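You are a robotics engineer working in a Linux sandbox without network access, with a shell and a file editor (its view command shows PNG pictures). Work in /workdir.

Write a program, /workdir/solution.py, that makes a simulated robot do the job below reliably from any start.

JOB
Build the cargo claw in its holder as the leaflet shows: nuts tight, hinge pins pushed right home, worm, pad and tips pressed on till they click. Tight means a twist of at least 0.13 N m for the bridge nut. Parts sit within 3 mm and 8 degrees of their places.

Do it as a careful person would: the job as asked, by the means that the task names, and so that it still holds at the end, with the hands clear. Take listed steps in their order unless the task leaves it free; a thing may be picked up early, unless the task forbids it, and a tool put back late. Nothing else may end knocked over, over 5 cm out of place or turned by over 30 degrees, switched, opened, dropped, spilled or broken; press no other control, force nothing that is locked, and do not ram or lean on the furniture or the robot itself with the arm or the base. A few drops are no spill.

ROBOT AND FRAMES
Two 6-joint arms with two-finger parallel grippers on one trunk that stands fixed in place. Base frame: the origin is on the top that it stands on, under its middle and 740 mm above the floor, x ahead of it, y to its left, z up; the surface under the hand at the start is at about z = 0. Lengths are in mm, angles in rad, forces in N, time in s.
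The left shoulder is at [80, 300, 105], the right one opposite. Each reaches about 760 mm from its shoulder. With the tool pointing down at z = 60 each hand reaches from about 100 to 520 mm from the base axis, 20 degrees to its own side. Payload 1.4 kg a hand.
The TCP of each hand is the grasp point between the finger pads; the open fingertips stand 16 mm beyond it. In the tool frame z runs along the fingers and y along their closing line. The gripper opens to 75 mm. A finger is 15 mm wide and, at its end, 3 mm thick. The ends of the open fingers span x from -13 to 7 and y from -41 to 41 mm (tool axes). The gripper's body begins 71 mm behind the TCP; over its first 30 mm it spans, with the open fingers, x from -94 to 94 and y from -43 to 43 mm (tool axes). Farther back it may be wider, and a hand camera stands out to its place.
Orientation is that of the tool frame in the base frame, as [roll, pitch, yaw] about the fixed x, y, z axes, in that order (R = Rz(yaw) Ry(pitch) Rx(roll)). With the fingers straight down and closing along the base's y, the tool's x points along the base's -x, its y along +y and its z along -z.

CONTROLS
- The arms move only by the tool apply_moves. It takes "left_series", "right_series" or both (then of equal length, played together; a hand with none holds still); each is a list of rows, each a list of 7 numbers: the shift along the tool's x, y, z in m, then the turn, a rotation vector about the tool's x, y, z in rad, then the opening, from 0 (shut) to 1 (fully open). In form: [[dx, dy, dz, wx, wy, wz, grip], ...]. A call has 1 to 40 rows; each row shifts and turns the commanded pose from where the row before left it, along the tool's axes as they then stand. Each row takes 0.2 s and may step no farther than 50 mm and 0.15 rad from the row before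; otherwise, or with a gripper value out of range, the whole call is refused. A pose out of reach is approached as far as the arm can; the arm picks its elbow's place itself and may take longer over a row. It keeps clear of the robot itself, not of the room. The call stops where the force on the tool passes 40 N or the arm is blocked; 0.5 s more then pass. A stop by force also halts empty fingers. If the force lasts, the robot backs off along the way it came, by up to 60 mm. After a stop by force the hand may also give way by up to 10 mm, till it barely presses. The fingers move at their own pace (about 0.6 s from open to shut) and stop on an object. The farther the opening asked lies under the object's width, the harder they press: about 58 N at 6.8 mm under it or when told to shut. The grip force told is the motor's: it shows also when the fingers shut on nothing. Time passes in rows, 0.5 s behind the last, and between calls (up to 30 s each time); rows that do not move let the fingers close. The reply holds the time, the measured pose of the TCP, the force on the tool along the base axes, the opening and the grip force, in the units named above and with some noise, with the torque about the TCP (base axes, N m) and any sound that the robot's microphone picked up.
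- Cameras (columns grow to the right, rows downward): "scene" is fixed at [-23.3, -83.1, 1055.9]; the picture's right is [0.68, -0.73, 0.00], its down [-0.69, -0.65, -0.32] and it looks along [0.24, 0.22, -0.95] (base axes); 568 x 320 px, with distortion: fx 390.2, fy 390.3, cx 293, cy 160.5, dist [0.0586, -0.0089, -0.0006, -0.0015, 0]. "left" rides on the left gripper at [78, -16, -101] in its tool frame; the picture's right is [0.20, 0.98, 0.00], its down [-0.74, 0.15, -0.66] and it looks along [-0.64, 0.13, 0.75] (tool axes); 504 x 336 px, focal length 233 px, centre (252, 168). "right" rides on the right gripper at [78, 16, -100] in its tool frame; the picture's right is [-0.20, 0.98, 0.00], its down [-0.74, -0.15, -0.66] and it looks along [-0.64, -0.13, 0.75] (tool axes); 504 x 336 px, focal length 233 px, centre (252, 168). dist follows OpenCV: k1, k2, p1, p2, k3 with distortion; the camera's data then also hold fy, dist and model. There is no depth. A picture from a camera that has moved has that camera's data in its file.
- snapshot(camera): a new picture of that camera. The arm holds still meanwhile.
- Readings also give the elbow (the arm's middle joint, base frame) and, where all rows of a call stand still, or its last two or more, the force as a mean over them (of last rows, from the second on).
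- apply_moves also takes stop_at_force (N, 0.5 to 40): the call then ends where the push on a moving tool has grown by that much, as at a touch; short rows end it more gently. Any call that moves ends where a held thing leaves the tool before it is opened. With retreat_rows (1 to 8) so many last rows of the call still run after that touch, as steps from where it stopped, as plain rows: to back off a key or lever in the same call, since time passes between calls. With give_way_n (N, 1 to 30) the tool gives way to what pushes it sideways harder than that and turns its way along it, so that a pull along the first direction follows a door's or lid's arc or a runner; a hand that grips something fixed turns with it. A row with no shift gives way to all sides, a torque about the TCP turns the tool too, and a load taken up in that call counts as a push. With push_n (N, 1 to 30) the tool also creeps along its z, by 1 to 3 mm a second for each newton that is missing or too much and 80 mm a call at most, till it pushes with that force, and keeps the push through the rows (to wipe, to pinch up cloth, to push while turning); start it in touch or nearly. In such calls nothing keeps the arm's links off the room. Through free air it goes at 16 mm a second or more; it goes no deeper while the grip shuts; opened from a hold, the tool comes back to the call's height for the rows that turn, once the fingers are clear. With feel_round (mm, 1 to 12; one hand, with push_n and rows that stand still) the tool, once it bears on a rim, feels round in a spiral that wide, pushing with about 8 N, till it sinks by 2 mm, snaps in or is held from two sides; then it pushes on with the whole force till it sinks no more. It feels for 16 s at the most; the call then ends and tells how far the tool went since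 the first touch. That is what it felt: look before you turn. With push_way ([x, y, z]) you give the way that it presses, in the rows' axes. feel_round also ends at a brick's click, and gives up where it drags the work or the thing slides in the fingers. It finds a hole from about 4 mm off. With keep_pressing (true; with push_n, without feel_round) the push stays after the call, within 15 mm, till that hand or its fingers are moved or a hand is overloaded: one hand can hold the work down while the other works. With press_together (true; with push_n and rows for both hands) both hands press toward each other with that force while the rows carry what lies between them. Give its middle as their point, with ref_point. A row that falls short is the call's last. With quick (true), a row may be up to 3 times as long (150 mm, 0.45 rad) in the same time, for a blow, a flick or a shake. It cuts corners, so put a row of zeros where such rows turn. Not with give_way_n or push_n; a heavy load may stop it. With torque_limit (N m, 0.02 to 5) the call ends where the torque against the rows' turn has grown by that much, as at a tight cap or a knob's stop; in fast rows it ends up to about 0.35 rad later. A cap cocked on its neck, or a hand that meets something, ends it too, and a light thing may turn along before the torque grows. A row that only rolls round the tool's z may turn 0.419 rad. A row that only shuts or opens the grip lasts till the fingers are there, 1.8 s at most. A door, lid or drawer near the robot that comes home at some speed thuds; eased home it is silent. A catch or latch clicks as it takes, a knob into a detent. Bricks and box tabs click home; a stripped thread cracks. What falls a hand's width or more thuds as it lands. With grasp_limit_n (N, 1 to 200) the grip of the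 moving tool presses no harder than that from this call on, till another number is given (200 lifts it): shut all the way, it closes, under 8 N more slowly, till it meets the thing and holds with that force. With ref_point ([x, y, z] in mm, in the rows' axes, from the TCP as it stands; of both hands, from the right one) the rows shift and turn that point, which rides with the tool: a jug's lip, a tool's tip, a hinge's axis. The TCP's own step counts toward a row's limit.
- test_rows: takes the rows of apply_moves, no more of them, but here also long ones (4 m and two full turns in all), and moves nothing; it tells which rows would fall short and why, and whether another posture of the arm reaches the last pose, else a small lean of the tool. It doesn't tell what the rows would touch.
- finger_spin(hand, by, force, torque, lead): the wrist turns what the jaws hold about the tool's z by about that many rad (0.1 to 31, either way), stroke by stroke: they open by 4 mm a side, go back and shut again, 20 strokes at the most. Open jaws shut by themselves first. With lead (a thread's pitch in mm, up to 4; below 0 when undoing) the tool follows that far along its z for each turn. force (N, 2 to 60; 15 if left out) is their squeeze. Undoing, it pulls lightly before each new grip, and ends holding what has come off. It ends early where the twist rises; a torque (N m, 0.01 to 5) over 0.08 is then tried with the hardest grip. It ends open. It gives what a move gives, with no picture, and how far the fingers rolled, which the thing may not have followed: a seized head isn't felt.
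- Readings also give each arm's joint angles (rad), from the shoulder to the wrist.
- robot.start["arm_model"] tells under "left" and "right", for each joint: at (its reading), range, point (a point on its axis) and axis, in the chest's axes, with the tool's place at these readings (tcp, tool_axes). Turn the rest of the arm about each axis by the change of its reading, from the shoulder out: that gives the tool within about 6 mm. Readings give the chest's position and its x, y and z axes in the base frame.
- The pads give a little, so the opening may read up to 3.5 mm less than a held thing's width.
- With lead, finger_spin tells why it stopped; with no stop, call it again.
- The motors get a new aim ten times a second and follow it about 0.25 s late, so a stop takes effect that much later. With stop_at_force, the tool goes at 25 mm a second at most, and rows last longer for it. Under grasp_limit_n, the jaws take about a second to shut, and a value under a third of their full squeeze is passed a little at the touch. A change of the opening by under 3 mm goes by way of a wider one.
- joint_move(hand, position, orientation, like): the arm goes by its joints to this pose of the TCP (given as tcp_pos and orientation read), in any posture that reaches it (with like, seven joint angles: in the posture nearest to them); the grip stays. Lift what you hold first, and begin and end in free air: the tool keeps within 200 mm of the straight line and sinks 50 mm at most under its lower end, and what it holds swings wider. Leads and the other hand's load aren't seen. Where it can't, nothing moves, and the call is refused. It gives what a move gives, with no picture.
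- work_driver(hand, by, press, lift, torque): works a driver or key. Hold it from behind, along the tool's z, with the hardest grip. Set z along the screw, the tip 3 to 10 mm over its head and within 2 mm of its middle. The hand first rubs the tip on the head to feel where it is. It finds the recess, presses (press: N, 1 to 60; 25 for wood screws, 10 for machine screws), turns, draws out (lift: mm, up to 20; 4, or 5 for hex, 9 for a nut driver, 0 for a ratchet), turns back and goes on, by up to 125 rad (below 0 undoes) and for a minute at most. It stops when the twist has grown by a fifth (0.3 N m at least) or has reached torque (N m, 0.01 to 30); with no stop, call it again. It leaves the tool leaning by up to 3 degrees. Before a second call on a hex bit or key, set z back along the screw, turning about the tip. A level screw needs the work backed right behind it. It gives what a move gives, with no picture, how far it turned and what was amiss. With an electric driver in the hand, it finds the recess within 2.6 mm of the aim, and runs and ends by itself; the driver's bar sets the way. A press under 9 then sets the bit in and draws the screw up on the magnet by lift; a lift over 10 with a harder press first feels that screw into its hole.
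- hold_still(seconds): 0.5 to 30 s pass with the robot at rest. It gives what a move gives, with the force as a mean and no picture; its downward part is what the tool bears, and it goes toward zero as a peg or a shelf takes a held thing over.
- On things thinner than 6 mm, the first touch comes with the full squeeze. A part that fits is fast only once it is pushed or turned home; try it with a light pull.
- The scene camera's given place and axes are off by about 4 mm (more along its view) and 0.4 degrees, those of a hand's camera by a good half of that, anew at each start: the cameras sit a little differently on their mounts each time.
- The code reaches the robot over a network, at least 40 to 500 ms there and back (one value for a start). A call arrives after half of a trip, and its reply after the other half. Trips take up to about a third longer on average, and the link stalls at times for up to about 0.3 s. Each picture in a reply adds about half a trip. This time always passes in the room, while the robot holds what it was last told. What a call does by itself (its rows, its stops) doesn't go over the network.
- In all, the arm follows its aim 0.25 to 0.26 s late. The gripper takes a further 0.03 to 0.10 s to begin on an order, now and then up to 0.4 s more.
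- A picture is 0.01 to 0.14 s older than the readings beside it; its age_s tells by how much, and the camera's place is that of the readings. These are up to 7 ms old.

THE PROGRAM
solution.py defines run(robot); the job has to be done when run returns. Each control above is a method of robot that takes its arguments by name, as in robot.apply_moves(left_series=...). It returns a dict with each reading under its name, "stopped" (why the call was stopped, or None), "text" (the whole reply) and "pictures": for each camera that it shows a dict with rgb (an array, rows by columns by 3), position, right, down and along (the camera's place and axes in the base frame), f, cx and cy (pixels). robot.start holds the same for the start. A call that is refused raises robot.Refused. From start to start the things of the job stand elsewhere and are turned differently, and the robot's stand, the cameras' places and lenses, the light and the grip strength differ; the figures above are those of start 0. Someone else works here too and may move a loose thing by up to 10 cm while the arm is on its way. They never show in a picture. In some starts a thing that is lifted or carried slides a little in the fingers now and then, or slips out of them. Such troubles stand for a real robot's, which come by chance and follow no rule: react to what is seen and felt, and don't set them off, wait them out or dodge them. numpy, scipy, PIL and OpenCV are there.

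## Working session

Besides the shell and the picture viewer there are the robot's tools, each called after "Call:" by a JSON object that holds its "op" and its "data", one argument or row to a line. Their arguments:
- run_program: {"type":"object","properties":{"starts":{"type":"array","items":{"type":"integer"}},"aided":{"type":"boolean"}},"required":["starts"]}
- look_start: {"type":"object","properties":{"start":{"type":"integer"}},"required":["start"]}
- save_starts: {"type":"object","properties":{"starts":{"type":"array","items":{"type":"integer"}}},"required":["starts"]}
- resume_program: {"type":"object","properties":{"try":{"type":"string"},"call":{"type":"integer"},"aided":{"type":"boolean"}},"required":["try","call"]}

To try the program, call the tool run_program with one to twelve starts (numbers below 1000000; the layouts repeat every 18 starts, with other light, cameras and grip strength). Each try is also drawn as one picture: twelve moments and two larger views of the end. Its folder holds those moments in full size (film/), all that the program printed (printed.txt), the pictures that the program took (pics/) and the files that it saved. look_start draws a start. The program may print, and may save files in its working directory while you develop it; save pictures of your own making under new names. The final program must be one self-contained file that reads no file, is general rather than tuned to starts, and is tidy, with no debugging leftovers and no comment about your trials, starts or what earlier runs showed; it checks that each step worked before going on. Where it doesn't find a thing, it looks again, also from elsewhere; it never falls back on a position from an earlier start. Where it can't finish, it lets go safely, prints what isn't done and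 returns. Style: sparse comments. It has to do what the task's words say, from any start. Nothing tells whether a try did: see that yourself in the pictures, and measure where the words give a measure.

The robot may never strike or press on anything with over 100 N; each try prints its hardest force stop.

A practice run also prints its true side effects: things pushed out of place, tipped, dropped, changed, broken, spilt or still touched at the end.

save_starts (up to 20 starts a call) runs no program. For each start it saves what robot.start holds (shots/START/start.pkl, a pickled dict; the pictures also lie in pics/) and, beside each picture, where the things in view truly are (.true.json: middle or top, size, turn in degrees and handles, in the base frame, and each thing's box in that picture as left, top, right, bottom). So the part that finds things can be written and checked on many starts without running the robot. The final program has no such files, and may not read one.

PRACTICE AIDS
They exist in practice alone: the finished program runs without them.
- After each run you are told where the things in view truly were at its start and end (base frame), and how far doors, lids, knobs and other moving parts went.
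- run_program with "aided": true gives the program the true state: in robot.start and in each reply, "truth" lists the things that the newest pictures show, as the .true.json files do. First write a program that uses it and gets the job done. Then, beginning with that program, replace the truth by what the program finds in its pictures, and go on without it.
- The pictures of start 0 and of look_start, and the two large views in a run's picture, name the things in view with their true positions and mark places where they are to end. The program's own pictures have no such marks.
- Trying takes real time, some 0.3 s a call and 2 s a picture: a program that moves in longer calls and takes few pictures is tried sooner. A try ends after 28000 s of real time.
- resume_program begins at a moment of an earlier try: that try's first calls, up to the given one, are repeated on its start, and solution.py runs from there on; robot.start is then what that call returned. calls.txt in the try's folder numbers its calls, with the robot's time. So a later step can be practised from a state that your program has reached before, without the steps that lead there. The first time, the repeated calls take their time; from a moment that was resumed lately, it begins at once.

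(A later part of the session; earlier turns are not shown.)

```bash
cd /workdir && sed -n 100,136p src/d_arm.py; cat src/e_parts.py
```

```text
        elbow = np.arccos(np.where(abs(bend) < 1, bend, np.nan))
        shoulder = np.arctan2(r, z) - np.arctan2(b * np.sin(elbow), a + b * np.cos(elbow))
        return np.stack([heading, shoulder, elbow, pitch - shoulder - elbow, -np.arcsin(np.clip(side[..., 2], -1, 1)),
                         np.arctan2(side[..., 0], side[..., 1])], -1)

    def room(self, q):
        """How far the angles keep from the joints' ends."""
        return np.nan_to_num(np.minimum(q - self.limits[:, 0], self.limits[:, 1] - q).min(-1), nan=-1)

    @staticmethod
    def load(q):
        """Rough torques of the arm's own weight, in N m."""
        upper, fore, hand = np.moveaxis(np.sin(np.cumsum(q[..., 1:4], axis=-1)), -1, 0)
        wrist = hand * (1.0 + 0.5 * np.cos(q[..., 4]))
        tilt = 0.5 * np.sin(q[..., 4]) * np.cos(q[..., 1:4].sum(-1))
        return np.stack([0 * tilt, 8.6 * upper + 5.2 * fore + wrist, 5.2 * fore + wrist, wrist, tilt, 0 * tilt], -1)


def camera_pose(data):
    axes = np.array([data["right"], data["down"], data["along"]]).T
    return frame(Rotation.from_matrix(axes).as_matrix(), data["position"])


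def leeway(way, across, along, tilt, roll):
    """Weights that make one unit of each of these errors of a pose, given in mm and degrees."""
    weight, A = np.zeros((6, 6)), np.outer(way, way)
    weight[:3, :3], weight[3:, 3:] = (np.eye(3) - A) / across + A / along, np.degrees((np.eye(3) - A) / tilt + A / roll)
    return weight


class Arm:
    """One arm: where it truly is, and how to move it in spite of its soft, sticky joints."""

    DRIFT = np.array([1.5, 1.5, 2, 3, 3, 3]) / 1000
    FLEX = np.array([1, 1.35, 2, 6, 14, 10]) / 1000
    FRICTION = np.array([[5.5, 4.5, 18, 13, 11, 10], [4.7, 8.5, 10, 13, 10, 9]]) / 1000
    FRICTION_PER_LOAD = np.array([[0, 2.3, 0, 0, 0, 0], [0, 1.2, 0, 0, 0, 0]]) / 1000
# ---------------------------------------------------------------- what the things look like

STUD, HINGE = 26.92, (46.02, 0, 63.6)
CLEVISES = [turn_z(45 + 90 * k) for k in range(4)]
SLOTS = [shift(0, 58 * k - 87, 10) for k in range(4)]


def holder_solids():
    solids = [(box(-80, 80, -80, 80, 0, 10, 8.6), "plate"), (box(-51.55, 51.55, -51.55, 51.55, 10, 14.65, 4), "grey"),
              (box(-10.66, 10.66, -13.76, -10.91, 14.65, 34.65), "grey"),
              (box(-10.66, 10.66, 31.39, 33.17, 14.65, 34.65), "grey")]
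    for s in (-1, 1):
        solids += [(rod(5.12, 14.65, 77, s * STUD), "post"),
                   (lathe((2.64, 77), (2.64, 96.65), (1.64, 98.65), x=s * STUD), "bright"),
                   (box(s * 10.66, s * 13.68, -13.76, 33.17, 14.65, 34.65), "grey")]
    cheek = [(32.97, 14.65), (58.77, 14.65), (58.77, 70.8), (55.92, 73.65), (35.82, 73.65), (32.97, 70.8)]
    for k, clevis in enumerate(CLEVISES):
        solids += placed(turn_z(90 * k), [(box(52.75, 61.31, -15.24, 15.24, 10, 19.3), "black")])
        solids += placed(clevis, [
            (slab(cheek, 6.19, 12.85), "grey"), (slab(cheek, -12.85, -6.19), "grey"),
            (box(32.97, 58.77, -6.19, 6.19, 14.65, 51.6), "grey"), (box(56.9, 58.77, -6.19, 6.19, 51.6, 57.5), "grey"),
            (box(32.97, 35.7, -6.19, 6.19, 51.6, 57.5), "grey"),
            (slab(circle(5.08, HINGE[0], HINGE[2]), -12.9, -12), "brass"),
            (slab(circle(2.26, HINGE[0], HINGE[2]), -12.95, -12), "hole")])
    return solids


def servo_solids():
    body = [(box(-10, 10, -10.2, 30.4, z0, z1), m)
            for z0, z1, m in ((0, 9.1, "black"), (9.1, 26.5, "purple"), (26.5, 37, "black"))]
    flanges = [(box(-9.3, 9.3, y0, y1, 26.8, 28.8), "black") for y0, y1 in ((-17.6, -10.2), (30.4, 37.8))]
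    return body + flanges + [(lathe((2.8, 37), (2.8, 43), (1.8, 44)), "brass")]


def bridge_solids():
    solids = [(rod(11.6, 0, 11.5), "blue"), (lathe((3.4, 11.5), (3.4, 17), (2.4, 18)), "steel"),
              (box(-STUD, STUD, -3.5, 3.5, 0, 11.1), "blue")]
    for x in (-STUD, STUD):
        solids += [(rod(6.45, 0, 11.3, x), "blue"), (rod(2.4, 10, 11.35, x), "hole")]
    return solids


def pin_solids():
    return placed(turn_y(90), [(loft((square(5), -24.5), (square(6), -23.5), (square(6), 0)), "orange"),
                               (lathe((2.4, 0), (2.4, 20), (1.2, 22.5)), "steel")])


def finger_solids():
    outlines = ([(-32.6, 8), (-9.6, 8), (-9.6, 25.5), (-31, 25.5)], [(-9.6, 0), (9.6, 0), (9.6, 25), (-9.6, 25.5)],
                [(-9.6, 25.5), (9.6, 25), (30.2, 58.9), (15, 58.9)],
                [(15, 58.9), (30.2, 58.9), (10.7, 91), (-2, 91), (-2, 86)])
    return [(slab(outline, -6, 6), "white") for outline in outlines] + [(box(1, 9, -4, 4, 91, 101), "white")]


def rack_solids():
    cheeks = [(box(-13.7, 13.7, side * 6.5, side * 12.2, 0, 14.75), "wood") for side in (-1, 1)]
    return [(box(-40, 40, -115, 115, 0, 10, 4), "wood")] + [s for slot in SLOTS for s in placed(slot, cheeks)]


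WORM_SOLIDS = [(lathe((9.8, 0), (11.7, 2.6), (11.7, 17.8), (10.2, 21.1)), "cream"),
        (lathe((3.3, 21.1), (3.3, 30.5), (2.3, 32)), "steel")]
BUSH_SOLIDS = [(rod(8, 0, 10), "brass"), (rod(3.8, 9, 10.05), "hole")]
NUT_SOLIDS = [(rod(4.5, 0, 4.5), "mirror"), (rod(8.5, 4.5, 13.9), "mirror"), (rod(8.5, 13.9, 14), "bright"),
       (rod(2.46, 13, 14.05), "hole")]
PAD_SOLIDS = [(lathe((11, 0), (11, 12.35), (8.1, 16)), "black")]
TIP_SOLIDS = [(loft((square(7.5), 0), (square(7.5), 15.1), (square(5.7), 20)), "red")]


def jaw_solids(side):
    """One jaw, with its pad at y = 0."""
    layers = [(rect(back, front, side * inner, side * outer), z) for z, back, front, inner, outer in (
        (14, -3.74, 5.95, -0.24, 2.62), (8, -11.36, 5.41, 0.06, 4.05), (0, -19.78, 5.47, 0.46, 5.46),
        (-11.92, -30.6, 5.57, 1.06, 7.45), (-49.72, -62, 5.86, 2.95, 23), (-70, -94, 5.9, 3, 23))]
    return [(loft(a, b), "jaw") for a, b in zip(layers, layers[1:])]


JAWS = {side: Shape(jaw_solids(side)) for side in (-1, 1)}
PALM = Shape([(box(-90, 14, -43, 43, -100, -56), "jaw")])
HAND_BODY = surface([
    (box(-94, 6, -43, 43, -84, -70), "jaw"), (rod(33, -205, -78, -44), "jaw"),
    (box(70, 102, -33, 33, -125, -93), "jaw"), (box(-16, 80, -22, 22, -138, -116), "jaw")], 10)
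PINCH = np.array([0.5, 0, 10])


def pointing(heading, lean):
    """A tool that points down with its jaws' slopes toward heading, and leans that way."""
    return turn_z(heading) @ turn_y(180 - lean)


def grips(width, points, headings=(0,), cost=0.0, leans=range(-35, 46, 5)):
    """Tool poses in a part's frame, each with the part's width there and a cost."""
    return [(shift(*point) @ pointing(heading, lean) @ shift(*-PINCH), width, cost + 0.2 * k + ((lean - 10) / 35) ** 2)
            for k, point in enumerate(points) for heading in headings for lean in leans]


def folds(n, turn=turn_z):
    return [turn(360 * k / n) for k in range(n)]


class Kind:
    """A sort of thing: its shape and leading tints, the turns that leave it the same, its grips and ways of lying."""

    def __init__(self, name, solids, key, turns, holds=(), count=1, rests=(), headings=range(0, 360, 20)):
        self.name, self.shape, self.key, self.count = name, Shape(solids), tint_set(key), count
        self.turns, self.round = np.array(turns), len(turns) > 4
        self.middle = (self.shape.V.min(0) + self.shape.V.max(0)) / 2
        self.radius = norm(self.shape.V - self.middle, axis=1).max()
        self.rests, self.upright = [], shift(z=-self.shape.V[:, 2].min())
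        for rest in (np.eye(4), *rests):
            rest = moved(rest, -UP * apply(rest, self.shape.V)[:, 2].min())
            alike = sum(angle(rest[2, :3], turn[:3, :3] @ rest[2, :3]) < 1 for turn in turns)
            self.rests += [turn_z(heading) @ rest for heading in headings if heading < 360 / alike]
        if holds:
            holds = [hold for hold in holds if self.shape.distance(apply(hold[0], HAND_BODY)) > 2]
            self.grips, self.widths, self.costs = (np.array(column) for column in zip(*holds))
            self.points = surface(solids, 4)


HOLDER = Kind("holder", holder_solids(), "dark", folds(1), headings=range(-40, 41, 10))
RACK = Kind("rack", rack_solids(), "wood brass", folds(2), headings=range(0, 180, 10))
SERVO = Kind("servo", servo_solids(), "dark purple", folds(1),
             grips(20, [(0, y, 34) for y in (10, 15, 5, 0, 20)], (90, 270)) + grips(40.6, [(0, 10.1, 38.8)], (0, 180), 2.5))
WORM = Kind("worm", WORM_SOLIDS, "light", folds(24), grips(23.4, [(0, 0, 13), (0, 0, 17)]))
BUSH = Kind("bush", BUSH_SOLIDS, "brass", folds(24), grips(16, [(0, 0, 9.5)]))
BRIDGE = Kind("bridge", bridge_solids(), "blue", folds(2), grips(23.2, [(0, 0, 9.8)]) + grips(66.7, [(0, 0, 9.8)], (90,), 5))
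NUT = Kind("nut", NUT_SOLIDS, "light", folds(24), grips(17, [(0, 0, 12)]), 2)
PAD = Kind("pad", PAD_SOLIDS, "dark", folds(24), grips(22, [(0, 0, 10)]))
FINGER = Kind("finger", finger_solids(), "light", folds(1),
              grips(12, [(11, 0, 42), (17, 0, 51), (21, 0, 60), (15, 0, 71), (9, 0, 82)], (0, 180)), 4, headings=())
PIN = Kind("pin", pin_solids(), "orange", folds(4, turn_x), grips(12, [(-14, 0, 3.8), (-18, 0, 3.8), (-21, 0, 3.8)], (0, 180)), 4)
TIP = Kind("tip", TIP_SOLIDS, "red", folds(4), grips(15, [(0, 0, 11)]), 4)
PARTS = [SERVO, WORM, BUSH, BRIDGE, NUT, PAD, FINGER, PIN, TIP]
```

```bash
cd /workdir && cat src/f_world.py src/g_space.py
```

```text
# ---------------------------------------------------------------- where the things are

def lying(kind, T, mm, deg, sink=0.01):
    """Covariance of a thing that rests at T and is unsure in its place and heading alone."""
    A = adjoint(frame(T[:3, :3].T))
    return A @ spread([mm, mm, sink], [0.01, 0.01, 0.01 if kind.round and abs(T[2, 2]) > 0.9 else deg]) @ A.T


class Thing:
    """A shape with an uncertain pose on the table, on another thing or in a hand."""

    def __init__(self, belief, kind, T, cov):
        self.belief, self.kind, self.block = belief, kind, belief.add(0, 0)
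        self.shape, self.middle, self.radius = kind.shape, kind.middle, kind.radius
        self.seat = self.width = self.grip = self.exit = None
        self.score = 1
        self.put(None, T, cov)

    def put(self, parent, T, cov):
        self.parent, self.origin = parent, T
        self.belief.reset(self.block, cov)

    def local(self):
        return self.origin @ twist(self.belief.x[self.block])

    def place(self):
        """The pose, and its world twist per change of the belief."""
        W, G = self.parent.place() if self.parent else (np.eye(4), np.zeros((6, len(self.belief.x))))
        W = W @ self.local()
        G[:, self.block] = adjoint(W)
        return W, G

    def centre(self):
        return apply(self.pose(), self.middle)

    def gap(self, other):
        return norm(self.centre() - other.centre())

    def pose(self):
        if self.parent is None:
            return self.local()
        return (self.parent.tool() if isinstance(self.parent, Arm) else self.parent.pose()) @ self.local()


class View:
    """A fresh picture of a hand camera, in which things can be measured."""

    def __init__(self, arm, things, pic=None):
        self.arm, self.things, self.belief = arm, things, arm.belief
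        self.pic = pic or arm.snapshot()

    def hand(self):
        T = inv(self.arm.lens_pose())
        return [(PALM, T)] + [(JAWS[s], T @ shift(0, s * self.arm.width / 2)) for s in JAWS]

    def others(self, thing, T):
        """The hand, and the things that lie before or behind the one at T."""
        eye, items = inv(self.arm.camera()[0]), self.hand()
        P = apply(T, thing.middle)
        for other in self.things:
            if other is not thing:
                U = eye @ other.pose()
                Q = apply(U, other.middle)
                if rad(angle(P, Q)) < 1.2 * (thing.radius / norm(P) + other.radius / norm(Q)) + 0.05:
                    items.append((other.shape, U))
        return items

    def blur(self, thing, T):
        """Covariance of what a model's flaws make of a fitted pose; depth is the least sure."""
        P = apply(T, thing.middle)
        along, scale = T[:3, :3].T @ unit(P), norm(P) / self.pic.f
        cov = spread(0.15 * scale + 0.03, np.degrees(0.2 * scale / thing.radius))
        cov[:3, :3] += np.outer(along, along) * ((0.8 if thing.kind in PARTS else 0.12) * scale * norm(P) / thing.radius) ** 2
        A = adjoint(shift(*thing.middle))
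        return A @ cov @ A.T

    def spacing(self, thing, T):
        return float(np.clip(thing.radius * self.pic.f / norm(apply(T, thing.middle)) / 25, 1.3, 3))

    def fit(self, thing, slack=0):
        """Fits a thing about where it is believed to be, give or take a further covariance."""
        (C, eye), (W, G) = self.arm.camera(), thing.place()
        H, T = adjoint(inv(W)) @ (G - eye), inv(C) @ W
        cov, P = H @ self.belief.P @ H.T + self.blur(thing, T) + slack, apply(T, thing.middle)
        J = (np.eye(3) - np.outer(unit(P), unit(P))) @ T[:3, :3] @ np.c_[np.eye(3), -skew(thing.middle)]
        reach = 3 * np.sqrt(np.linalg.eigvalsh(J @ cov @ J.T)[-1]) * self.pic.f / max(P[2], 30)
        step = self.spacing(thing, T)
        if reach > 5:
            fit = search_fit(self.pic, thing.shape, T, cov, self.others(thing, T), min(reach, 60), step=step)
        else:
            fit = Fit(self.pic, thing.shape, T, cov, self.others(thing, T), step=step)
        fit.H, fit.change = H, untwist(inv(T) @ fit.T)
        # A small part's size in the picture tells too little of its distance to be learnt from.
        ray = np.r_[unit(P) @ T[:3, :3], 0, 0, 0]
        fit.before = cov + np.outer(ray, ray) * (norm(P) / 12) ** 2 * (thing.kind in PARTS)
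        fit.shown, fit.tinted, _, _, fit.bare = self.likeness(thing.kind, fit.T, self.others(thing, fit.T))
        fit.alike = fit.count > 15 and (fit.tinted > 0.5 or (fit.score > 0.55 and fit.bare < 0.35))
        return fit

    def take(self, fit):
        """Learns from a fit; the less so, the farther the linear model has had to stretch."""
        stretch = min(0.3, 2 * norm(fit.change[3:]) + norm(fit.change[:3]) / 300)
        after = inv(inv(fit.before) + fit.info)
        self.belief.absorb(fit.H, fit.before, after @ np.linalg.solve(fit.cov, fit.change), after + stretch ** 2 * (fit.before - after))
        return stretch

    def measure(self, thing, score=0.45, surprise=6.0, again=True):
        """Fits a thing and, if the fit is good, learns from it."""
        fit = self.fit(thing)
        fit.good = fit.alike and fit.score > score and fit.surprise < surprise
        if fit.good and self.take(fit) > 0.08 and again:
            self.measure(thing, score, surprise, False)
        return fit

    def measure_jaws(self):
        """Learns from the sight of the jaws' blades how the camera sits on the hand."""
        blades = Shape([s for side in JAWS for s in placed(shift(0, side * self.arm.width / 2), JAWS[side].solids[:4])])
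        T, H = inv(self.arm.lens_pose()), np.zeros((6, len(self.belief.x)))
        H[:, self.arm.mount] = -adjoint(inv(T))
        cov = H @ self.belief.P @ H.T + spread(0.15, 0.1)
        fit = search_fit(self.pic, blades, T, cov, [(PALM, T)], 14)
        if fit.score > 0.45 and fit.surprise < 6:
            self.belief.absorb(H, cov, untwist(inv(T) @ fit.T), fit.cov)
        return fit

    def sees(self, thing, margin=0):
        P = apply(inv(self.arm.camera()[0]) @ thing.pose(), thing.middle)
        return 40 < P[2] and norm(P) < 560 and self.pic.inside(self.pic.project(P), -margin * thing.radius * self.pic.f / P[2])

    def covered(self, things=None):
        """The pixels that the hand and the known things account for."""
        eye, mask = inv(self.arm.camera()[0]), np.zeros(self.pic.rgb.shape[:2], np.uint8)
        for shape, T in self.hand() + [(thing.shape, eye @ thing.pose()) for thing in (self.things if things is None else things)]:
            for V, _ in shape.solids:
                P = apply(T, V)
                if P[:, 2].min() > 20:
                    cv2.fillConvexPoly(mask, cv2.convexHull(np.round(self.pic.project(P)).astype(np.int32)), 1)
        return grown(mask, 2)

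    def likeness(self, kind, T, others=(), covered=None):
        """How much of a thing at T is in sight, how much of that has its tints, how much of its surroundings
        is table, the middle of its leading tints, and how much of its place is table."""
        P = apply(T, kind.shape.V)
        grid = self.pic.window(P)
        if grid.size < 18 or P[:, 2].min() < 20:
            return 0, 0, 0, None, 0
        rays, (u, v) = self.pic.rays(grid.reshape(-1, 2)), np.moveaxis(grid, -1, 0)
        depth, solid, _ = kind.shape.cast(T, rays)
        body, material = np.isfinite(depth).reshape(u.shape), kind.shape.material[solid].reshape(u.shape)
        plain = (first_hits(others, rays)[0] >= depth).reshape(u.shape) if covered is None else ~covered[v, u]
        tint, core, ring = self.pic.tints[v, u], grown(body, -1) & plain, grown(body, 3) & ~grown(body, 1) & plain
        leading = body & plain & (SHOWS[material] & kind.key).any(-1) & ~SHOWS[material, 0]
        if not core.any() or not leading.any():
            return 0, 0, 0, None, 0
        shown = (body & plain).sum() / body.sum() * self.pic.inside(self.pic.project(P), 0).mean()
        clean, bare = (tint[ring] == 0).sum() / (ring.sum() + 1), (tint[core] == 0).mean()
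        return shown, SHOWS[material, tint][core].mean(), clean, grid[leading].mean(0), bare

    def ground(self, uv, height):
        """The point at some height that a pixel shows."""
        C = self.arm.camera()[0]
        ray = C[:3, :3] @ self.pic.rays(np.asarray(uv, float))
        return C[:3, 3] + ray * (height - C[2, 3]) / min(ray[2], -0.05)

    def patches(self, kind, covered):
        """Middles of the unexplained patches that have a kind's tints and about its size."""
        mask = grown(grown(kind.key[self.pic.tints] & ~covered, -1), 1)
        _, _, boxes, middles = cv2.connectedComponentsWithStats(mask.astype(np.uint8))
        eye = self.arm.camera()[0][:3, 3]
        for (_, _, width, height, area), uv in zip(boxes[1:], middles[1:]):
            spot = self.ground(uv, 10)
            scale = norm(spot - eye) / self.pic.f / norm(self.pic.rays(uv))
            if norm(spot - eye) < min(520, 2 * eye[2]) and spot[0] > -40 and area > 15:
                if 0.3 < np.sqrt(area) * scale / kind.radius and max(width, height) * scale / kind.radius < 3.6:
                    yield uv

    def doubt(self, W):
        """Covariance of the camera's pose, as it shows in a thing at W."""
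        H = adjoint(inv(W)) @ self.arm.camera()[1]
        return H @ self.belief.P @ H.T

    def guesses(self, kind, uv, covered):
        """The best fits of a kind, in any of its ways of lying, to the patch at uv."""
        C, rough = self.arm.camera()[0], []
        for rest in kind.rests:
            middle = apply(rest, kind.middle)
            W = moved(rest, self.ground(uv, middle[2]) - middle)
            for last in (False, False, True)[kind in PARTS:]:
                shown, tinted, clean, at, _ = self.likeness(kind, inv(C) @ W, covered=covered)
                if at is not None and not last:
                    W = moved(W, self.ground(uv, middle[2]) - self.ground(at, middle[2]))
            rough.append((tinted * clean * (shown > 0.4), W))
        for rating, W in sorted(rough, key=lambda pair: -pair[0])[:3]:
            if rating > 0.3:
                probe, T = Thing(Belief(), kind, W, 0), inv(C) @ W
                cov = lying(kind, W, 3 + kind.radius / 6, 10, 1) + self.doubt(W)
                fit = search_fit(self.pic, kind.shape, T, cov, self.others(probe, T), 5 + kind.radius / 6, step=self.spacing(probe, T))
                shown, tinted, clean = self.likeness(kind, fit.T, covered=covered)[:3]
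                if shown > 0.6 and fit.count > 18 and fit.score > 0.55 and fit.score * tinted * clean > (0.5 if kind in PARTS else 0.36):
                    found, middle = C @ fit.T, apply(W, kind.middle)
                    turn = rot(UP * rotvec(found[:3, :3] @ W[:3, :3].T)) @ W[:3, :3]
                    spot = self.ground(self.pic.project(apply(fit.T, kind.middle)), middle[2])
                    yield fit.score * tinted * clean, kind, frame(turn, spot - turn @ kind.middle)

    def adopt(self, kind, W):
        """Adds a thing at W if the picture bears it out."""
        thing = Thing(self.belief, kind, W, lying(kind, W, 15, 5))
        if self.measure(thing, 0.55, 4.5).good:
            self.things[:] = [old for old in self.things if old.parent or old.gap(thing) > 0.5 * min(kind.radius, old.radius)]
            self.things.append(thing)

    def discover(self, kinds, near=None):
        covered, eye = self.covered(), inv(self.arm.camera()[0])
        found = [guess for kind in kinds for uv in self.patches(kind, covered)
                 if near is None or norm(self.ground(uv, 10) - near) < 640 for guess in self.guesses(kind, uv, covered)]
        taken = []
        for _, kind, W in sorted(found, key=lambda guess: -guess[0]):
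            P = apply(eye @ W, kind.middle)
            if all(rad(angle(P, other)) > 0.8 * radius / norm(other) for other, radius in taken):
                taken.append((P, kind.radius))
                self.adopt(kind, W)

    def discover_fingers(self, rack):
        for slot in SLOTS:
            poses = rack.pose() @ slot @ RACK.turns
            probes = [Thing(self.belief, FINGER, W, lying(FINGER, W, 1.5, 1.5, 0.2) + spread(0.01, 1)) for W in poses
                      if not any(old.kind is FINGER and norm(old.pose()[:3, 3] - W[:3, 3]) < 20 for old in self.things)]
            fits = [(self.fit(probe), probe) for probe in probes if self.sees(probe)]
            fit, probe = max(fits, key=lambda pair: pair[0].score * pair[0].tinted, default=(None, None))
            if fit and fit.shown > 0.6 and fit.score > 0.5 and fit.tinted > 0.7:
                self.take(fit)
                self.things.append(probe)

    def study(self):
        """Measures the known things in sight, forgets loose ones that are gone, and adds new ones."""
        for thing in sorted(self.things, key=lambda thing: -thing.radius):
            if thing.parent is None and self.sees(thing, thing.kind not in PARTS) and (thing.kind not in PARTS or self.sure()):
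                fit = self.measure(thing)
                if thing.kind in PARTS and not fit.good and fit.shown > 0.75 and fit.bare > 0.5:
                    self.things.remove(thing)
        for kind in (HOLDER, RACK):
            if not any(thing.kind is kind for thing in self.things):
                self.discover([kind])
        for thing in list(self.things):
            if thing.kind is RACK and self.sure():
                self.discover_fingers(thing)
            if thing.kind is HOLDER and self.sure():
                self.discover(PARTS, thing.centre())

    def sure(self):
        """Whether the camera's tilt is known well enough to tell small things apart by their places."""
        return np.trace(self.doubt(np.eye(4))[3:5, 3:5]) < rad(1.2) ** 2
# ---------------------------------------------------------------- free space and ways through it

JAW_POINTS = {side: np.vstack([surface(JAWS[side].solids, 4.5), box(-3, 5.9, 0, 2.6 * side, 15.9, 16)]) for side in JAWS}
LINK_GIRTH = 38 * np.array([[1, 0, 0], [-1, 0, 0], [0, 1, 0], [0, -1, 0], [0, 0, -1]])


def hand_points(width):
    return np.vstack([HAND_BODY] + [JAW_POINTS[s] + [0, s * width / 2, 0] for s in JAWS])


class Terrain:
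    """Height maps of the obstacles, grown by each of a few margins."""

    MARGINS = (1, 2.5, 5, 10, 20)
    CORNER, SIZE = np.array([-300, -1000]), (1200, 2000)

    def __init__(self, solids):
        self.maps = [np.zeros(self.SIZE, np.int16) for _ in self.MARGINS]
        for V in sorted(solids, key=lambda V: V[:, 2].max()):
            outline = cv2.convexHull(np.round(8 * (V[:, :2] - self.CORNER)[:, ::-1]).astype(np.int32))
            for heights, margin in zip(self.maps, self.MARGINS):
                top = int(4 * (V[:, 2].max() + margin))
                cv2.fillConvexPoly(heights, outline, top, shift=3)
                cv2.polylines(heights, [outline], True, top, int(2 * margin), shift=3)

    def clearance(self, X, floor=0.0):
        """The widest margin that each set of points keeps; from the table it keeps floor times as much."""
        at = np.clip(X[..., :2] - self.CORNER + 0.5, 0, np.subtract(self.SIZE, 1)).astype(np.int32)
        cell, z = at[..., 0] * self.SIZE[1] + at[..., 1], 4 * X[..., 2]
        clear, open_ = np.zeros(len(X)), np.arange(len(X))
        for heights, margin in zip(self.maps, self.MARGINS):
            open_ = open_[(z[open_] > np.maximum(heights.ravel()[cell[open_]], 4 * max(1.5, floor * margin))).all(1)]
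            clear[open_] = margin
        return clear

    def around(self, arm, Q, points, floor=0.0):
        """The clearance of the forearm, and of points that ride with the tool, at each set of angles."""
        clear, share = np.zeros(len(Q)), np.linspace(0, 1, 5)[:, None]
        for first in range(0, len(Q), 200):
            q = Q[first:first + 200]
            P = arm.link.points(q)
            motor = P[:, 2:] - 52 * (spin(2, q[:, 0]) @ spin(1, q[:, 1:4].sum(1)))[:, None, :, 0]
            links = np.concatenate([P[:, 1:2] + share * (P[:, 2:3] - P[:, 1:2]), P[:, 3:], motor], 1)
            links = (links[:, :, None] + LINK_GIRTH).reshape(len(q), -1, 3)
            clear[first:first + 200] = self.clearance(np.concatenate([apply(arm.tool(q), points), links], 1), floor)
        return clear

    def route(self, arm, goal, points, rng):
        """Angles to pass on the way to goal, each with the least clearance of its leg."""
        ends = np.array([arm.q, goal])
        high = np.c_[ends[:, 0], [[-0.2, 1.1, 1.6]] * 2, ends[:, 4:]]
        vias = [ends + (high - ends) * share for share in (0.15, 0.35, 0.6, 1)]
        vias += [arm.within_limits(arm.joints_for(moved(arm.tool(ends), UP * rise))) for rise in (20, 45, 80)]
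        vias = np.vstack(vias)
        vias = np.vstack([vias, np.repeat(vias, 2, axis=0) + rng.normal(0, 0.2, (2 * len(vias), 6))])
        vias = vias[arm.link.room(vias) > 0]
        nodes = np.vstack([ends, vias[self.around(arm, vias, points) > 0]])
        length = norm((nodes[:, None] - nodes) * [400, 400, 300, 240, 190, 110], axis=2)
        cost, clear = length + 120, {}
        while True:
            before = dijkstra(cost, indices=0, return_predecessors=True)[1]
            if before[1] < 0:
                raise Setback("there is no free way")
            path = [1]
            while path[0]:
                path.insert(0, before[path[0]])
            legs = list(zip(path, path[1:]))
            if all(leg in clear for leg in legs):
                return [(nodes[b], clear[a, b]) for a, b in legs]
            for a, b in set(legs) - set(clear):
                n = int(length[a, b] / 12) + 2
                c = self.around(arm, nodes[a] + (nodes[b] - nodes[a]) * (np.arange(n)[:, None] + 0.5) / n, points, 3)
                clear[a, b] = c.min()
                # Only the first steps may graze something, if the arm already stands that close.
                excused = min(np.argmax(np.r_[c, 1] > 0), 4) * (a == 0)
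                risk = length[a, b] * np.mean((20 / np.maximum(c, 1)) ** 1.3 - 1) + 3000 * excused
                cost[a, b] = 0 if (c == 0).sum() > excused else cost[a, b] + risk
```

```bash
cd /workdir && cat src/h_bench.py src/i_plan.py
```

```text
# ---------------------------------------------------------------- looking about

STANCES = np.array([turn_z(way) @ turn_y(-tilt) @ pointing(roll - way, 0) for tilt in (0, 15, 30, 45, 60)
                    for way in range(0, 360, 30 if tilt else 360) for roll in range(0, 360, 20)])
CELLS = np.moveaxis(np.mgrid[0:900:10, -1000:1000:10, 0:1][..., 0], 0, -1) + np.array([5.0, 5, 0])
NEAR, AJAR = 430, 12


class Bench:
    """The two arms, and what they know of the table."""

    def __init__(self, robot):
        self.robot, self.belief, self.rng = robot, Belief(), np.random.default_rng(1)
        self.arms = [Arm(robot, name, self.belief) for name in ("left", "right")]
        self.things, self.active, self.hands = [], None, self.arms
        self.seen, self.table, self.wood = np.zeros((3, *CELLS.shape[:2]), bool)
        sides = [arm.tool()[1, 3] for arm in self.arms]
        self.ends = [min(sides[1] - 90, -NEAR), max(sides[0] + 90, NEAR)]

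    def all(self, kind):
        return [thing for thing in self.things if thing.kind is kind]

    def loose(self, kind):
        return [thing for thing in self.all(kind) if thing.parent is None]

    def surroundings(self):
        """Solids that stand for the trunk, the arms' feet and all that has not been seen to be bare table."""
        solids = [rod(53, 0, 60), rod(42, 0, 105), box(-300, 24, -24, 24, 0, 1000)]
        solids += [rod(60, 0, 150, *arm.link.base[:2]) for arm in self.arms]
        solids += [box(-300, 900, -1000, self.ends[0], 0, 1000), box(-300, 900, self.ends[1], 1000, 0, 1000)]
        if not (self.all(HOLDER) and self.all(RACK)):
            solids.append(box(150, NEAR, -1000, 1000, 0, 112))
        elif len(self.all(FINGER)) < FINGER.count:
            solids.append(apply(self.all(RACK)[0].pose(), box(-36, 36, -98, 98, 0, 112)))
        free = self.table | (CELLS[..., 0] < NEAR)
        for thing in self.things:
            if thing.parent is None:
                V = apply(thing.pose(), thing.shape.V)[:, 1::-1] - CELLS[0, 0, 1::-1]
                free |= grown(cv2.fillConvexPoly(np.uint8(free) * 0, cv2.convexHull(np.int32(V / 10 + 0.5)), 1), 2)
        free = grown(grown(free, 4), -4)
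        fronts = 10 * np.argmin(np.vstack([free[:, ::2] & free[:, 1::2], np.zeros(100, bool)]), axis=0)
        for x, y in zip(fronts, range(-1000, 1000, 20)):
            # Behind the holder stands the leaflet, which leans back.
            leans = any(abs(y - holder.centre()[1]) < 220 for holder in self.all(HOLDER))
            steps = [(x + 0.55 * z, z + 20) for z in range(0, 241, 15)] if leans else [(x, 255)]
            solids += [box(front, 900, y, y + 20, 0, top) for front, top in steps]
        return solids

    def terrain(self, arm, without=None, ghosts=()):
        """What an arm must keep clear of, less one thing and with some (kind, pose) that are not there yet."""
        items = [(thing.kind, thing.pose()) for thing in self.things if thing not in (without, arm.held)]
        solids = [apply(T, V) for kind, T in [*items, *ghosts] for V, _ in kind.shape.solids]
        other = self.arms[arm is self.arms[0]]
        q = self.parked(other)
        links = other.link.points(q)[1:, None] + 1.2 * LINK_GIRTH
        solids += [apply(other.tool(q), hand_points(AJAR)), links.reshape(-1, 3)]
        return Terrain(self.surroundings() + solids)

    def load_points(self, arm, width):
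        points = hand_points(width)[::2]
        return np.vstack([points, apply(arm.held.local(), arm.held.kind.points)]) if arm.held else points

    def parked(self, arm):
        return np.array([0.15 * np.sign(arm.link.base[1]), -0.45, 1.25, 1.6, 0, 0])

    def use(self, arm):
        """Parks the arm that worked last, if it is not this one."""
        if self.active not in (None, arm):
            self.travel(self.active, self.parked(self.active), AJAR)
        self.active = arm

    def travel(self, arm, goal, opening=None):
        self.use(arm)
        legs = self.terrain(arm).route(arm, goal, self.load_points(arm, max(arm.width, opening or 0)), self.rng)
        log("  travel", arm.name, [float(c) for _, c in legs])  #dev
        for k, (q, clear) in enumerate(legs):
            late = k == 0 and len(legs) > 1 and clear < 20
            if not arm.follow([q], np.interp(clear, [2.5, 20], [70, 220]), None if late else opening, 2 * (q is legs[-1][0])):
                raise Setback("the arm was stopped on its way")

    def wake(self):
        """Raises both hands, and lets each camera learn its mount from the sight of its jaws."""
        for arm in self.arms:
            rise = arm.link.solve(moved(arm.link.pose(arm.q), 70 * UP))
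            parked = self.parked(arm)
            arm.follow([arm.within_limits(rise), np.r_[rise[0], parked[1:]]], rest=0)
            arm.follow([parked], rest=0)
            for opening in (arm.WIDEST, 40, AJAR):
                arm.wait(2, opening)
                View(arm, self.things).measure_jaws()

    def look(self, arm):
        """Takes a picture and learns what it shows of the table."""
        view = View(arm, self.things)
        view.study()
        eye = view.arm.camera()[0]
        P = apply(inv(eye), CELLS.reshape(-1, 3)).reshape(CELLS.shape)
        uv, covered, far = view.pic.project(P), view.covered(), norm(P, axis=2)
        shown = view.pic.inside(uv) & (P[..., 2] > 0) & (far < 1.75 * eye[2, 3])
        u, v = np.round(uv[shown]).astype(int).T
        self.table[shown] |= ~covered[v, u] & (view.pic.tints[v, u] == 0)
        self.wood[shown] |= grown(RACK.key[view.pic.tints] & ~covered, -2)[v, u]
        if view.sure() == bool(self.all(HOLDER)):
            plain = ~grown(view.covered(()), 12)[v, u] & view.pic.inside(uv[shown], 18)
            self.seen[shown] |= plain & (far[shown] < 470) & (far[shown] > 1.05 * eye[2, 3])
        rows = CELLS[0, self.table[:60].sum(0) > 8, 1].tolist()
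        self.ends = [min([self.ends[0], *rows]), max([self.ends[1], *rows])]
        return view

    def look_at(self, point, distance, arms=None, unlike=()):
        """Looks at a point from above, if possible not from the directions in unlike. Returns the view, or None."""
        choices = []
        for arm in arms or self.hands:
            spot = apply(arm.lens, distance * unit([0, -0.2, 1]))
            poses = frame(STANCES[:, :3, :3], point - STANCES[:, :3, :3] @ spot)
            Q = arm.joints_for(poses)
            keep = arm.link.room(Q) > 0.08
            keep[keep] = self.terrain(arm).around(arm, Q[keep], self.load_points(arm, arm.width), 3) >= 20
            for q, eye in zip(Q[keep], poses[keep] @ arm.lens):
                sight = unit(point - eye[:3, 3])
                cost = (angle(sight, -UP) / 30) ** 2 + 0.5 * norm((q - arm.q) * [1, 1, 1, 1, 1, 0.5]) + abs(q[4]) / 2
                cost += 1.5 * (arm is not self.active) + sum(max(0, 4 - angle(sight, old) / 10) for old in unlike)
                choices.append((cost, arm, q, sight))
        if not choices:
            return None
        _, arm, q, sight = min(choices, key=lambda choice: choice[0])
        self.travel(arm, q, None if arm.held else AJAR)
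        view = self.look(arm)
        view.sight = sight
        return view

    def search(self, centre, done):
        """Looks over the unseen table, outward from centre, until done(). Tells whether that came about."""
        reach, off = np.min([norm(CELLS - arm.link.base, axis=2) for arm in self.hands], 0), norm((CELLS - centre)[..., :2], axis=2)
        within = (reach < 640) & (reach > 90) & (norm(CELLS, axis=2) > 60) & (CELLS[..., 0] < 640) & (off < 700)
        aimed = np.zeros_like(self.seen)
        while not done():
            wanted = ~self.seen * (CELLS[..., 1] > self.ends[0] - 60) * (CELLS[..., 1] < self.ends[1] + 60)
            wanted = within / (1 + (off / 300) ** 2) * (wanted + 30 * self.wood * (not self.all(RACK)))
            gain = cv2.GaussianBlur(wanted, (0, 0), 8, borderType=cv2.BORDER_CONSTANT) * (wanted > 0) * ~aimed
            if gain.max() < 0.004:
                return False
            spot = CELLS.reshape(-1, 3)[gain.argmax()]
            aimed |= norm(CELLS - spot, axis=2) < 70
            view = any(self.look_at(spot, distance) for distance in (310, 400, 230))
            log("search", spot, view, "%.3f" % gain.max(), len(self.things))  #dev
        return True

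    def look_round(self, point, distances, arms=None, done=lambda: False):
        """Looks at a point from one side after another, until done(). Returns the number of looks."""
        sights = []
        for distance in distances:
            view = None if done() else self.look_at(point, distance, arms, sights)
            sights += [view.sight] if view else []
        return len(sights)

    def survey(self):
        """Finds the holder and the rack, gauges both arms on the holder, then finds the parts."""
        for _ in range(2):
            self.seen[:] = False
            self.search(np.array([300.0, 0, 0]), lambda: self.all(HOLDER) and self.all(RACK))
        if not (self.all(HOLDER) and self.all(RACK)):
            raise Setback("the holder or the rack was not found")
        self.holder, self.rack = self.all(HOLDER)[0], self.all(RACK)[0]
        self.hands = [arm for arm in sorted(self.arms, key=lambda arm: arm is not self.active)
                      if self.look_round(self.holder.centre(), (200, 260, 200), [arm]) > 1]
        self.look_round(self.rack.centre(), (290, 250, 330, 290), done=lambda: len(self.all(FINGER)) == FINGER.count)
        self.search(self.holder.centre(), lambda: all(len(self.all(kind)) >= kind.count for kind in PARTS))
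# ---------------------------------------------------------------- choosing grips

Ledge = namedtuple("Ledge", "depth room")
Stance = namedtuple("Stance", "cost turn out")
Move = namedtuple("Move", "cost arm part seat hold width out")
NO_MOVE = Move(np.inf, *[None] * 6)
WIDE, LOOSE, HOVER = 14, 4, 10


class Seat:
    """Where the hand leaves a part: its pose on a parent, the ledges that its nose may catch on (how far short
    of home, and the room to either side), the forces to press it home with, how far it then sinks by itself,
    and the play that it has there."""

    def __init__(self, kind, parent, T, ledges=(), presses=(5,), clicks=False, sinks=0, way=-UP, nose=(0, 0, 0),
                 turns=None, play=spread([0.3, 0.3, 0.15], 0.4)):
        self.kind, self.parent, self.T, self.part = kind, parent, T, None
        self.ledges = [Ledge(depth, np.array(room, float)) for depth, *room in ledges]
        self.entry = ledges[0][0] if ledges else 0
        self.presses, self.clicks, self.sinks, self.play = presses, clicks, sinks, play
        self.own_axes, self.nose = np.vstack([np.eye(3)[np.equal(way, 0)], way]), np.array(nose, float)
        self.turns = kind.turns if turns is None else turns

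    def pose(self):
        return self.parent.pose() @ self.T if self.parent else self.T

    def axes(self):
        """Two directions across the part's way, and that way."""
        return self.own_axes @ self.pose()[:3, :3].T

    def way(self):
        return self.axes()[2]


class Planner(Bench):
    """Chooses arms, grips and the order of like parts."""

    def ease(self, arm, terrain, poses, points, least=0.07):
        """A cost for each tool pose that grows near the joints' ends and near obstacles."""
        Q = arm.joints_for(poses)
        room, cost = arm.link.room(Q), np.full(len(Q), np.inf)
        ok = room > least
        clear = terrain.around(arm, Q[ok], points)
        cost[ok] = np.where(clear > 0, 0.12 / room[ok] + 3.5 / np.maximum(clear, 1) + 0.5 * Q[ok, 4] ** 2, np.inf)
        return cost

    def stances(self, arm, terrain, kind, W, turns, grips, opening, lift, least=0.07):
        """For each grip, the best way to stand at a part at W, to move it by lift, and to leave it."""
        poses = (W @ turns @ grips[:, None]).reshape(-1, 4, 4)
        points, body = hand_points(opening)[::2], apply(W, kind.shape.V)
        cost = self.ease(arm, terrain, poses, points, least)
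        for share in (1, 0.5):
            ok = np.isfinite(cost)
            cost[ok] = np.maximum(cost[ok], 0.6 * self.ease(arm, terrain, moved(poses[ok], share * lift), points, least))
        leaving, outs = np.full(len(poses), np.inf), np.zeros((len(poses), 3))
        for slant in (0, 0.5, 1, 2):
            ok = np.flatnonzero(np.isfinite(cost) & (leaving > 0.4 + slant / 2))
            ways = (1 - slant) * UP - slant * poses[ok, :3, 2]
            ways /= norm(ways, axis=1)[:, None]
            tip = np.einsum("nij,nj->ni", apply(poses[ok], points), ways).min(1)
            out = ways * ((ways @ body.T).max(1) - tip + 9)[:, None]
            effort = np.max([self.ease(arm, terrain, moved(poses[ok], share * out), points, least) for share in (0.3, 0.65, 1)], 0)
            effort = 0.3 * effort + slant / 2 + norm(out, axis=1) / 200
            better = effort < leaving[ok]
            leaving[ok[better]], outs[ok[better]] = effort[better], out[better]
        near = norm(apply(poses, HAND_BODY[::8])[..., :2] - arm.link.base[:2], axis=2).min(1)
        cost += leaving + np.clip((130 - near) / 30, 0, 3)
        for name, T, penalty in self.shunned:
            if name == arm.name:
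                cost[(abs(poses - T)[:, :3] < [0.15, 0.15, 0.15, 8]).all((1, 2))] += penalty
        cost, outs = cost.reshape(len(grips), -1), outs.reshape(len(grips), -1, 3)
        return [Stance(cost[g, k], turns[k], outs[g, k]) for g, k in enumerate(cost.argmin(1))]

    def lift(self, part):
        return UP * (HOVER + 22 if part.kind is FINGER else 22) if part.exit is None else part.exit

    def moves(self, parts, seats, ghosts=()):
        """The best move of each part to each seat, with room left for parts in the seats called ghosts."""
        kind, best = seats[0].kind, {}
        for arm in self.hands:
            plain = self.terrain(arm)
            for width in np.unique(kind.widths):
                grips, costs = kind.grips[kind.widths == width], kind.costs[kind.widths == width]
                picks = [self.stances(arm, self.terrain(arm, part) if part in self.things else plain, kind, part.pose(),
                                      kind.turns, grips, width + WIDE, self.lift(part)) for part in parts]
                used = np.flatnonzero(np.isfinite([[stance.cost for stance in pick] for pick in picks]).any(0))
                for seat in seats if len(used) else ():
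                    others = [(kind, other.pose()) for other in ghosts if other is not seat]
                    puts = self.stances(arm, self.terrain(arm, None, others) if others else plain, kind, seat.pose(), seat.turns,
                                        grips[used], width + LOOSE, -seat.way() * (seat.entry + HOVER))
                    for (part, pick), (g, put) in itertools.product(zip(parts, picks), zip(used, puts)):
                        cost = costs[g] + pick[g].cost + 1.5 * put.cost + 0.3 * (arm is not self.active)
                        if cost < best.get((part, seat), NO_MOVE).cost:
                            best[part, seat] = Move(cost, arm, part, seat, pick[g].turn @ grips[g], width, pick[g].out)
        return {pair: best.get(pair, NO_MOVE) for pair in itertools.product(parts, seats)}

    def next_pair(self, parts, seats):
        """Shares out the parts among the seats; returns the pair that would be hardest to do last."""
        cost = {pair: min(move.cost, 40) for pair, move in self.moves(parts, seats, seats).items()}
        shares = [list(zip(chosen, order)) for chosen in itertools.combinations(parts, min(len(parts), len(seats)))
                  for order in itertools.permutations(seats, len(chosen))]
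        log("  costs", np.array([[cost[p, s] for s in seats] for p in parts]).round(1).tolist())  #dev
        return max(min(shares, key=lambda pairs: sum(cost[pair] ** 2 for pair in pairs)), key=cost.get)

    def allowed(self, move):
        T = move.part.pose() @ move.hold
        self.use(move.arm)
        if move.arm.admits(T):
            return True
        self.shunned.append((move.arm.name, T, np.inf))
        return False

    def plan(self, part, seat):
        """The best move of a part to a seat that the robot allows."""
        for _ in range(10):
            move = self.moves([part], [seat])[part, seat]
            if move is NO_MOVE or self.allowed(move):
                return move
        return NO_MOVE

    def spots(self, kind):
        """For a few places on bare table, the roomiest and handiest first, a seat for each heading."""
        taken = np.vstack([apply(thing.pose(), thing.shape.V)[::3, :2] for thing in self.things if not thing.parent])
        plate = apply(self.holder.pose(), surface(HOLDER.shape.solids[:1], 20))[:, :2]
        cells = CELLS[::2, ::2][(self.table & (CELLS[..., 0] > 110) & (CELLS[..., 0] < NEAR - 30))[::2, ::2]]
        room = norm(cells[:, None, :2] - np.vstack([taken, plate]), axis=2).min(1) - kind.radius
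        reach = np.array([norm(cells - arm.link.base, axis=1) for arm in self.hands])
        worth = np.where((room > 22) & (reach.min(0) > 170), np.minimum(room, 60) - reach.max(0) / 5, -np.inf)
        headings = (0,) if kind.round else range(0, 360 // (1 if kind is PIN else len(kind.turns)), 30)
        for _ in range(8):
            if np.isfinite(worth.max()):
                spot = cells[worth.argmax()]
                worth[norm(cells - spot, axis=1) < 90] = -np.inf
                yield [Seat(kind, None, shift(*spot) @ turn_z(heading) @ kind.upright) for heading in headings]

    def relay(self, part, seat):
        """The move to the best stop on the table on the way to a seat, with the cost of both legs."""
        best = np.inf, None
        for k, stops in enumerate(self.spots(part.kind)):
            first = self.moves([part], stops)
            stops = [stop for stop in stops if first[part, stop] is not NO_MOVE]
            probes = [Thing(Belief(), part.kind, stop.pose(), 0) for stop in stops]
            second = self.moves(probes, [seat]) if stops else {}
            costs = [(first[part, stop].cost + second[probe, seat].cost, stop) for stop, probe in zip(stops, probes)]
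            best = min([best, *costs], key=lambda pair: pair[0])
            log("  relay", np.round([c for c, _ in costs], 1))  #dev
            if best[0] < 9 + 3 * k:
                break
        move = self.plan(part, best[1]) if best[1] else NO_MOVE
        return move if move is NO_MOVE else move._replace(cost=best[0])
```

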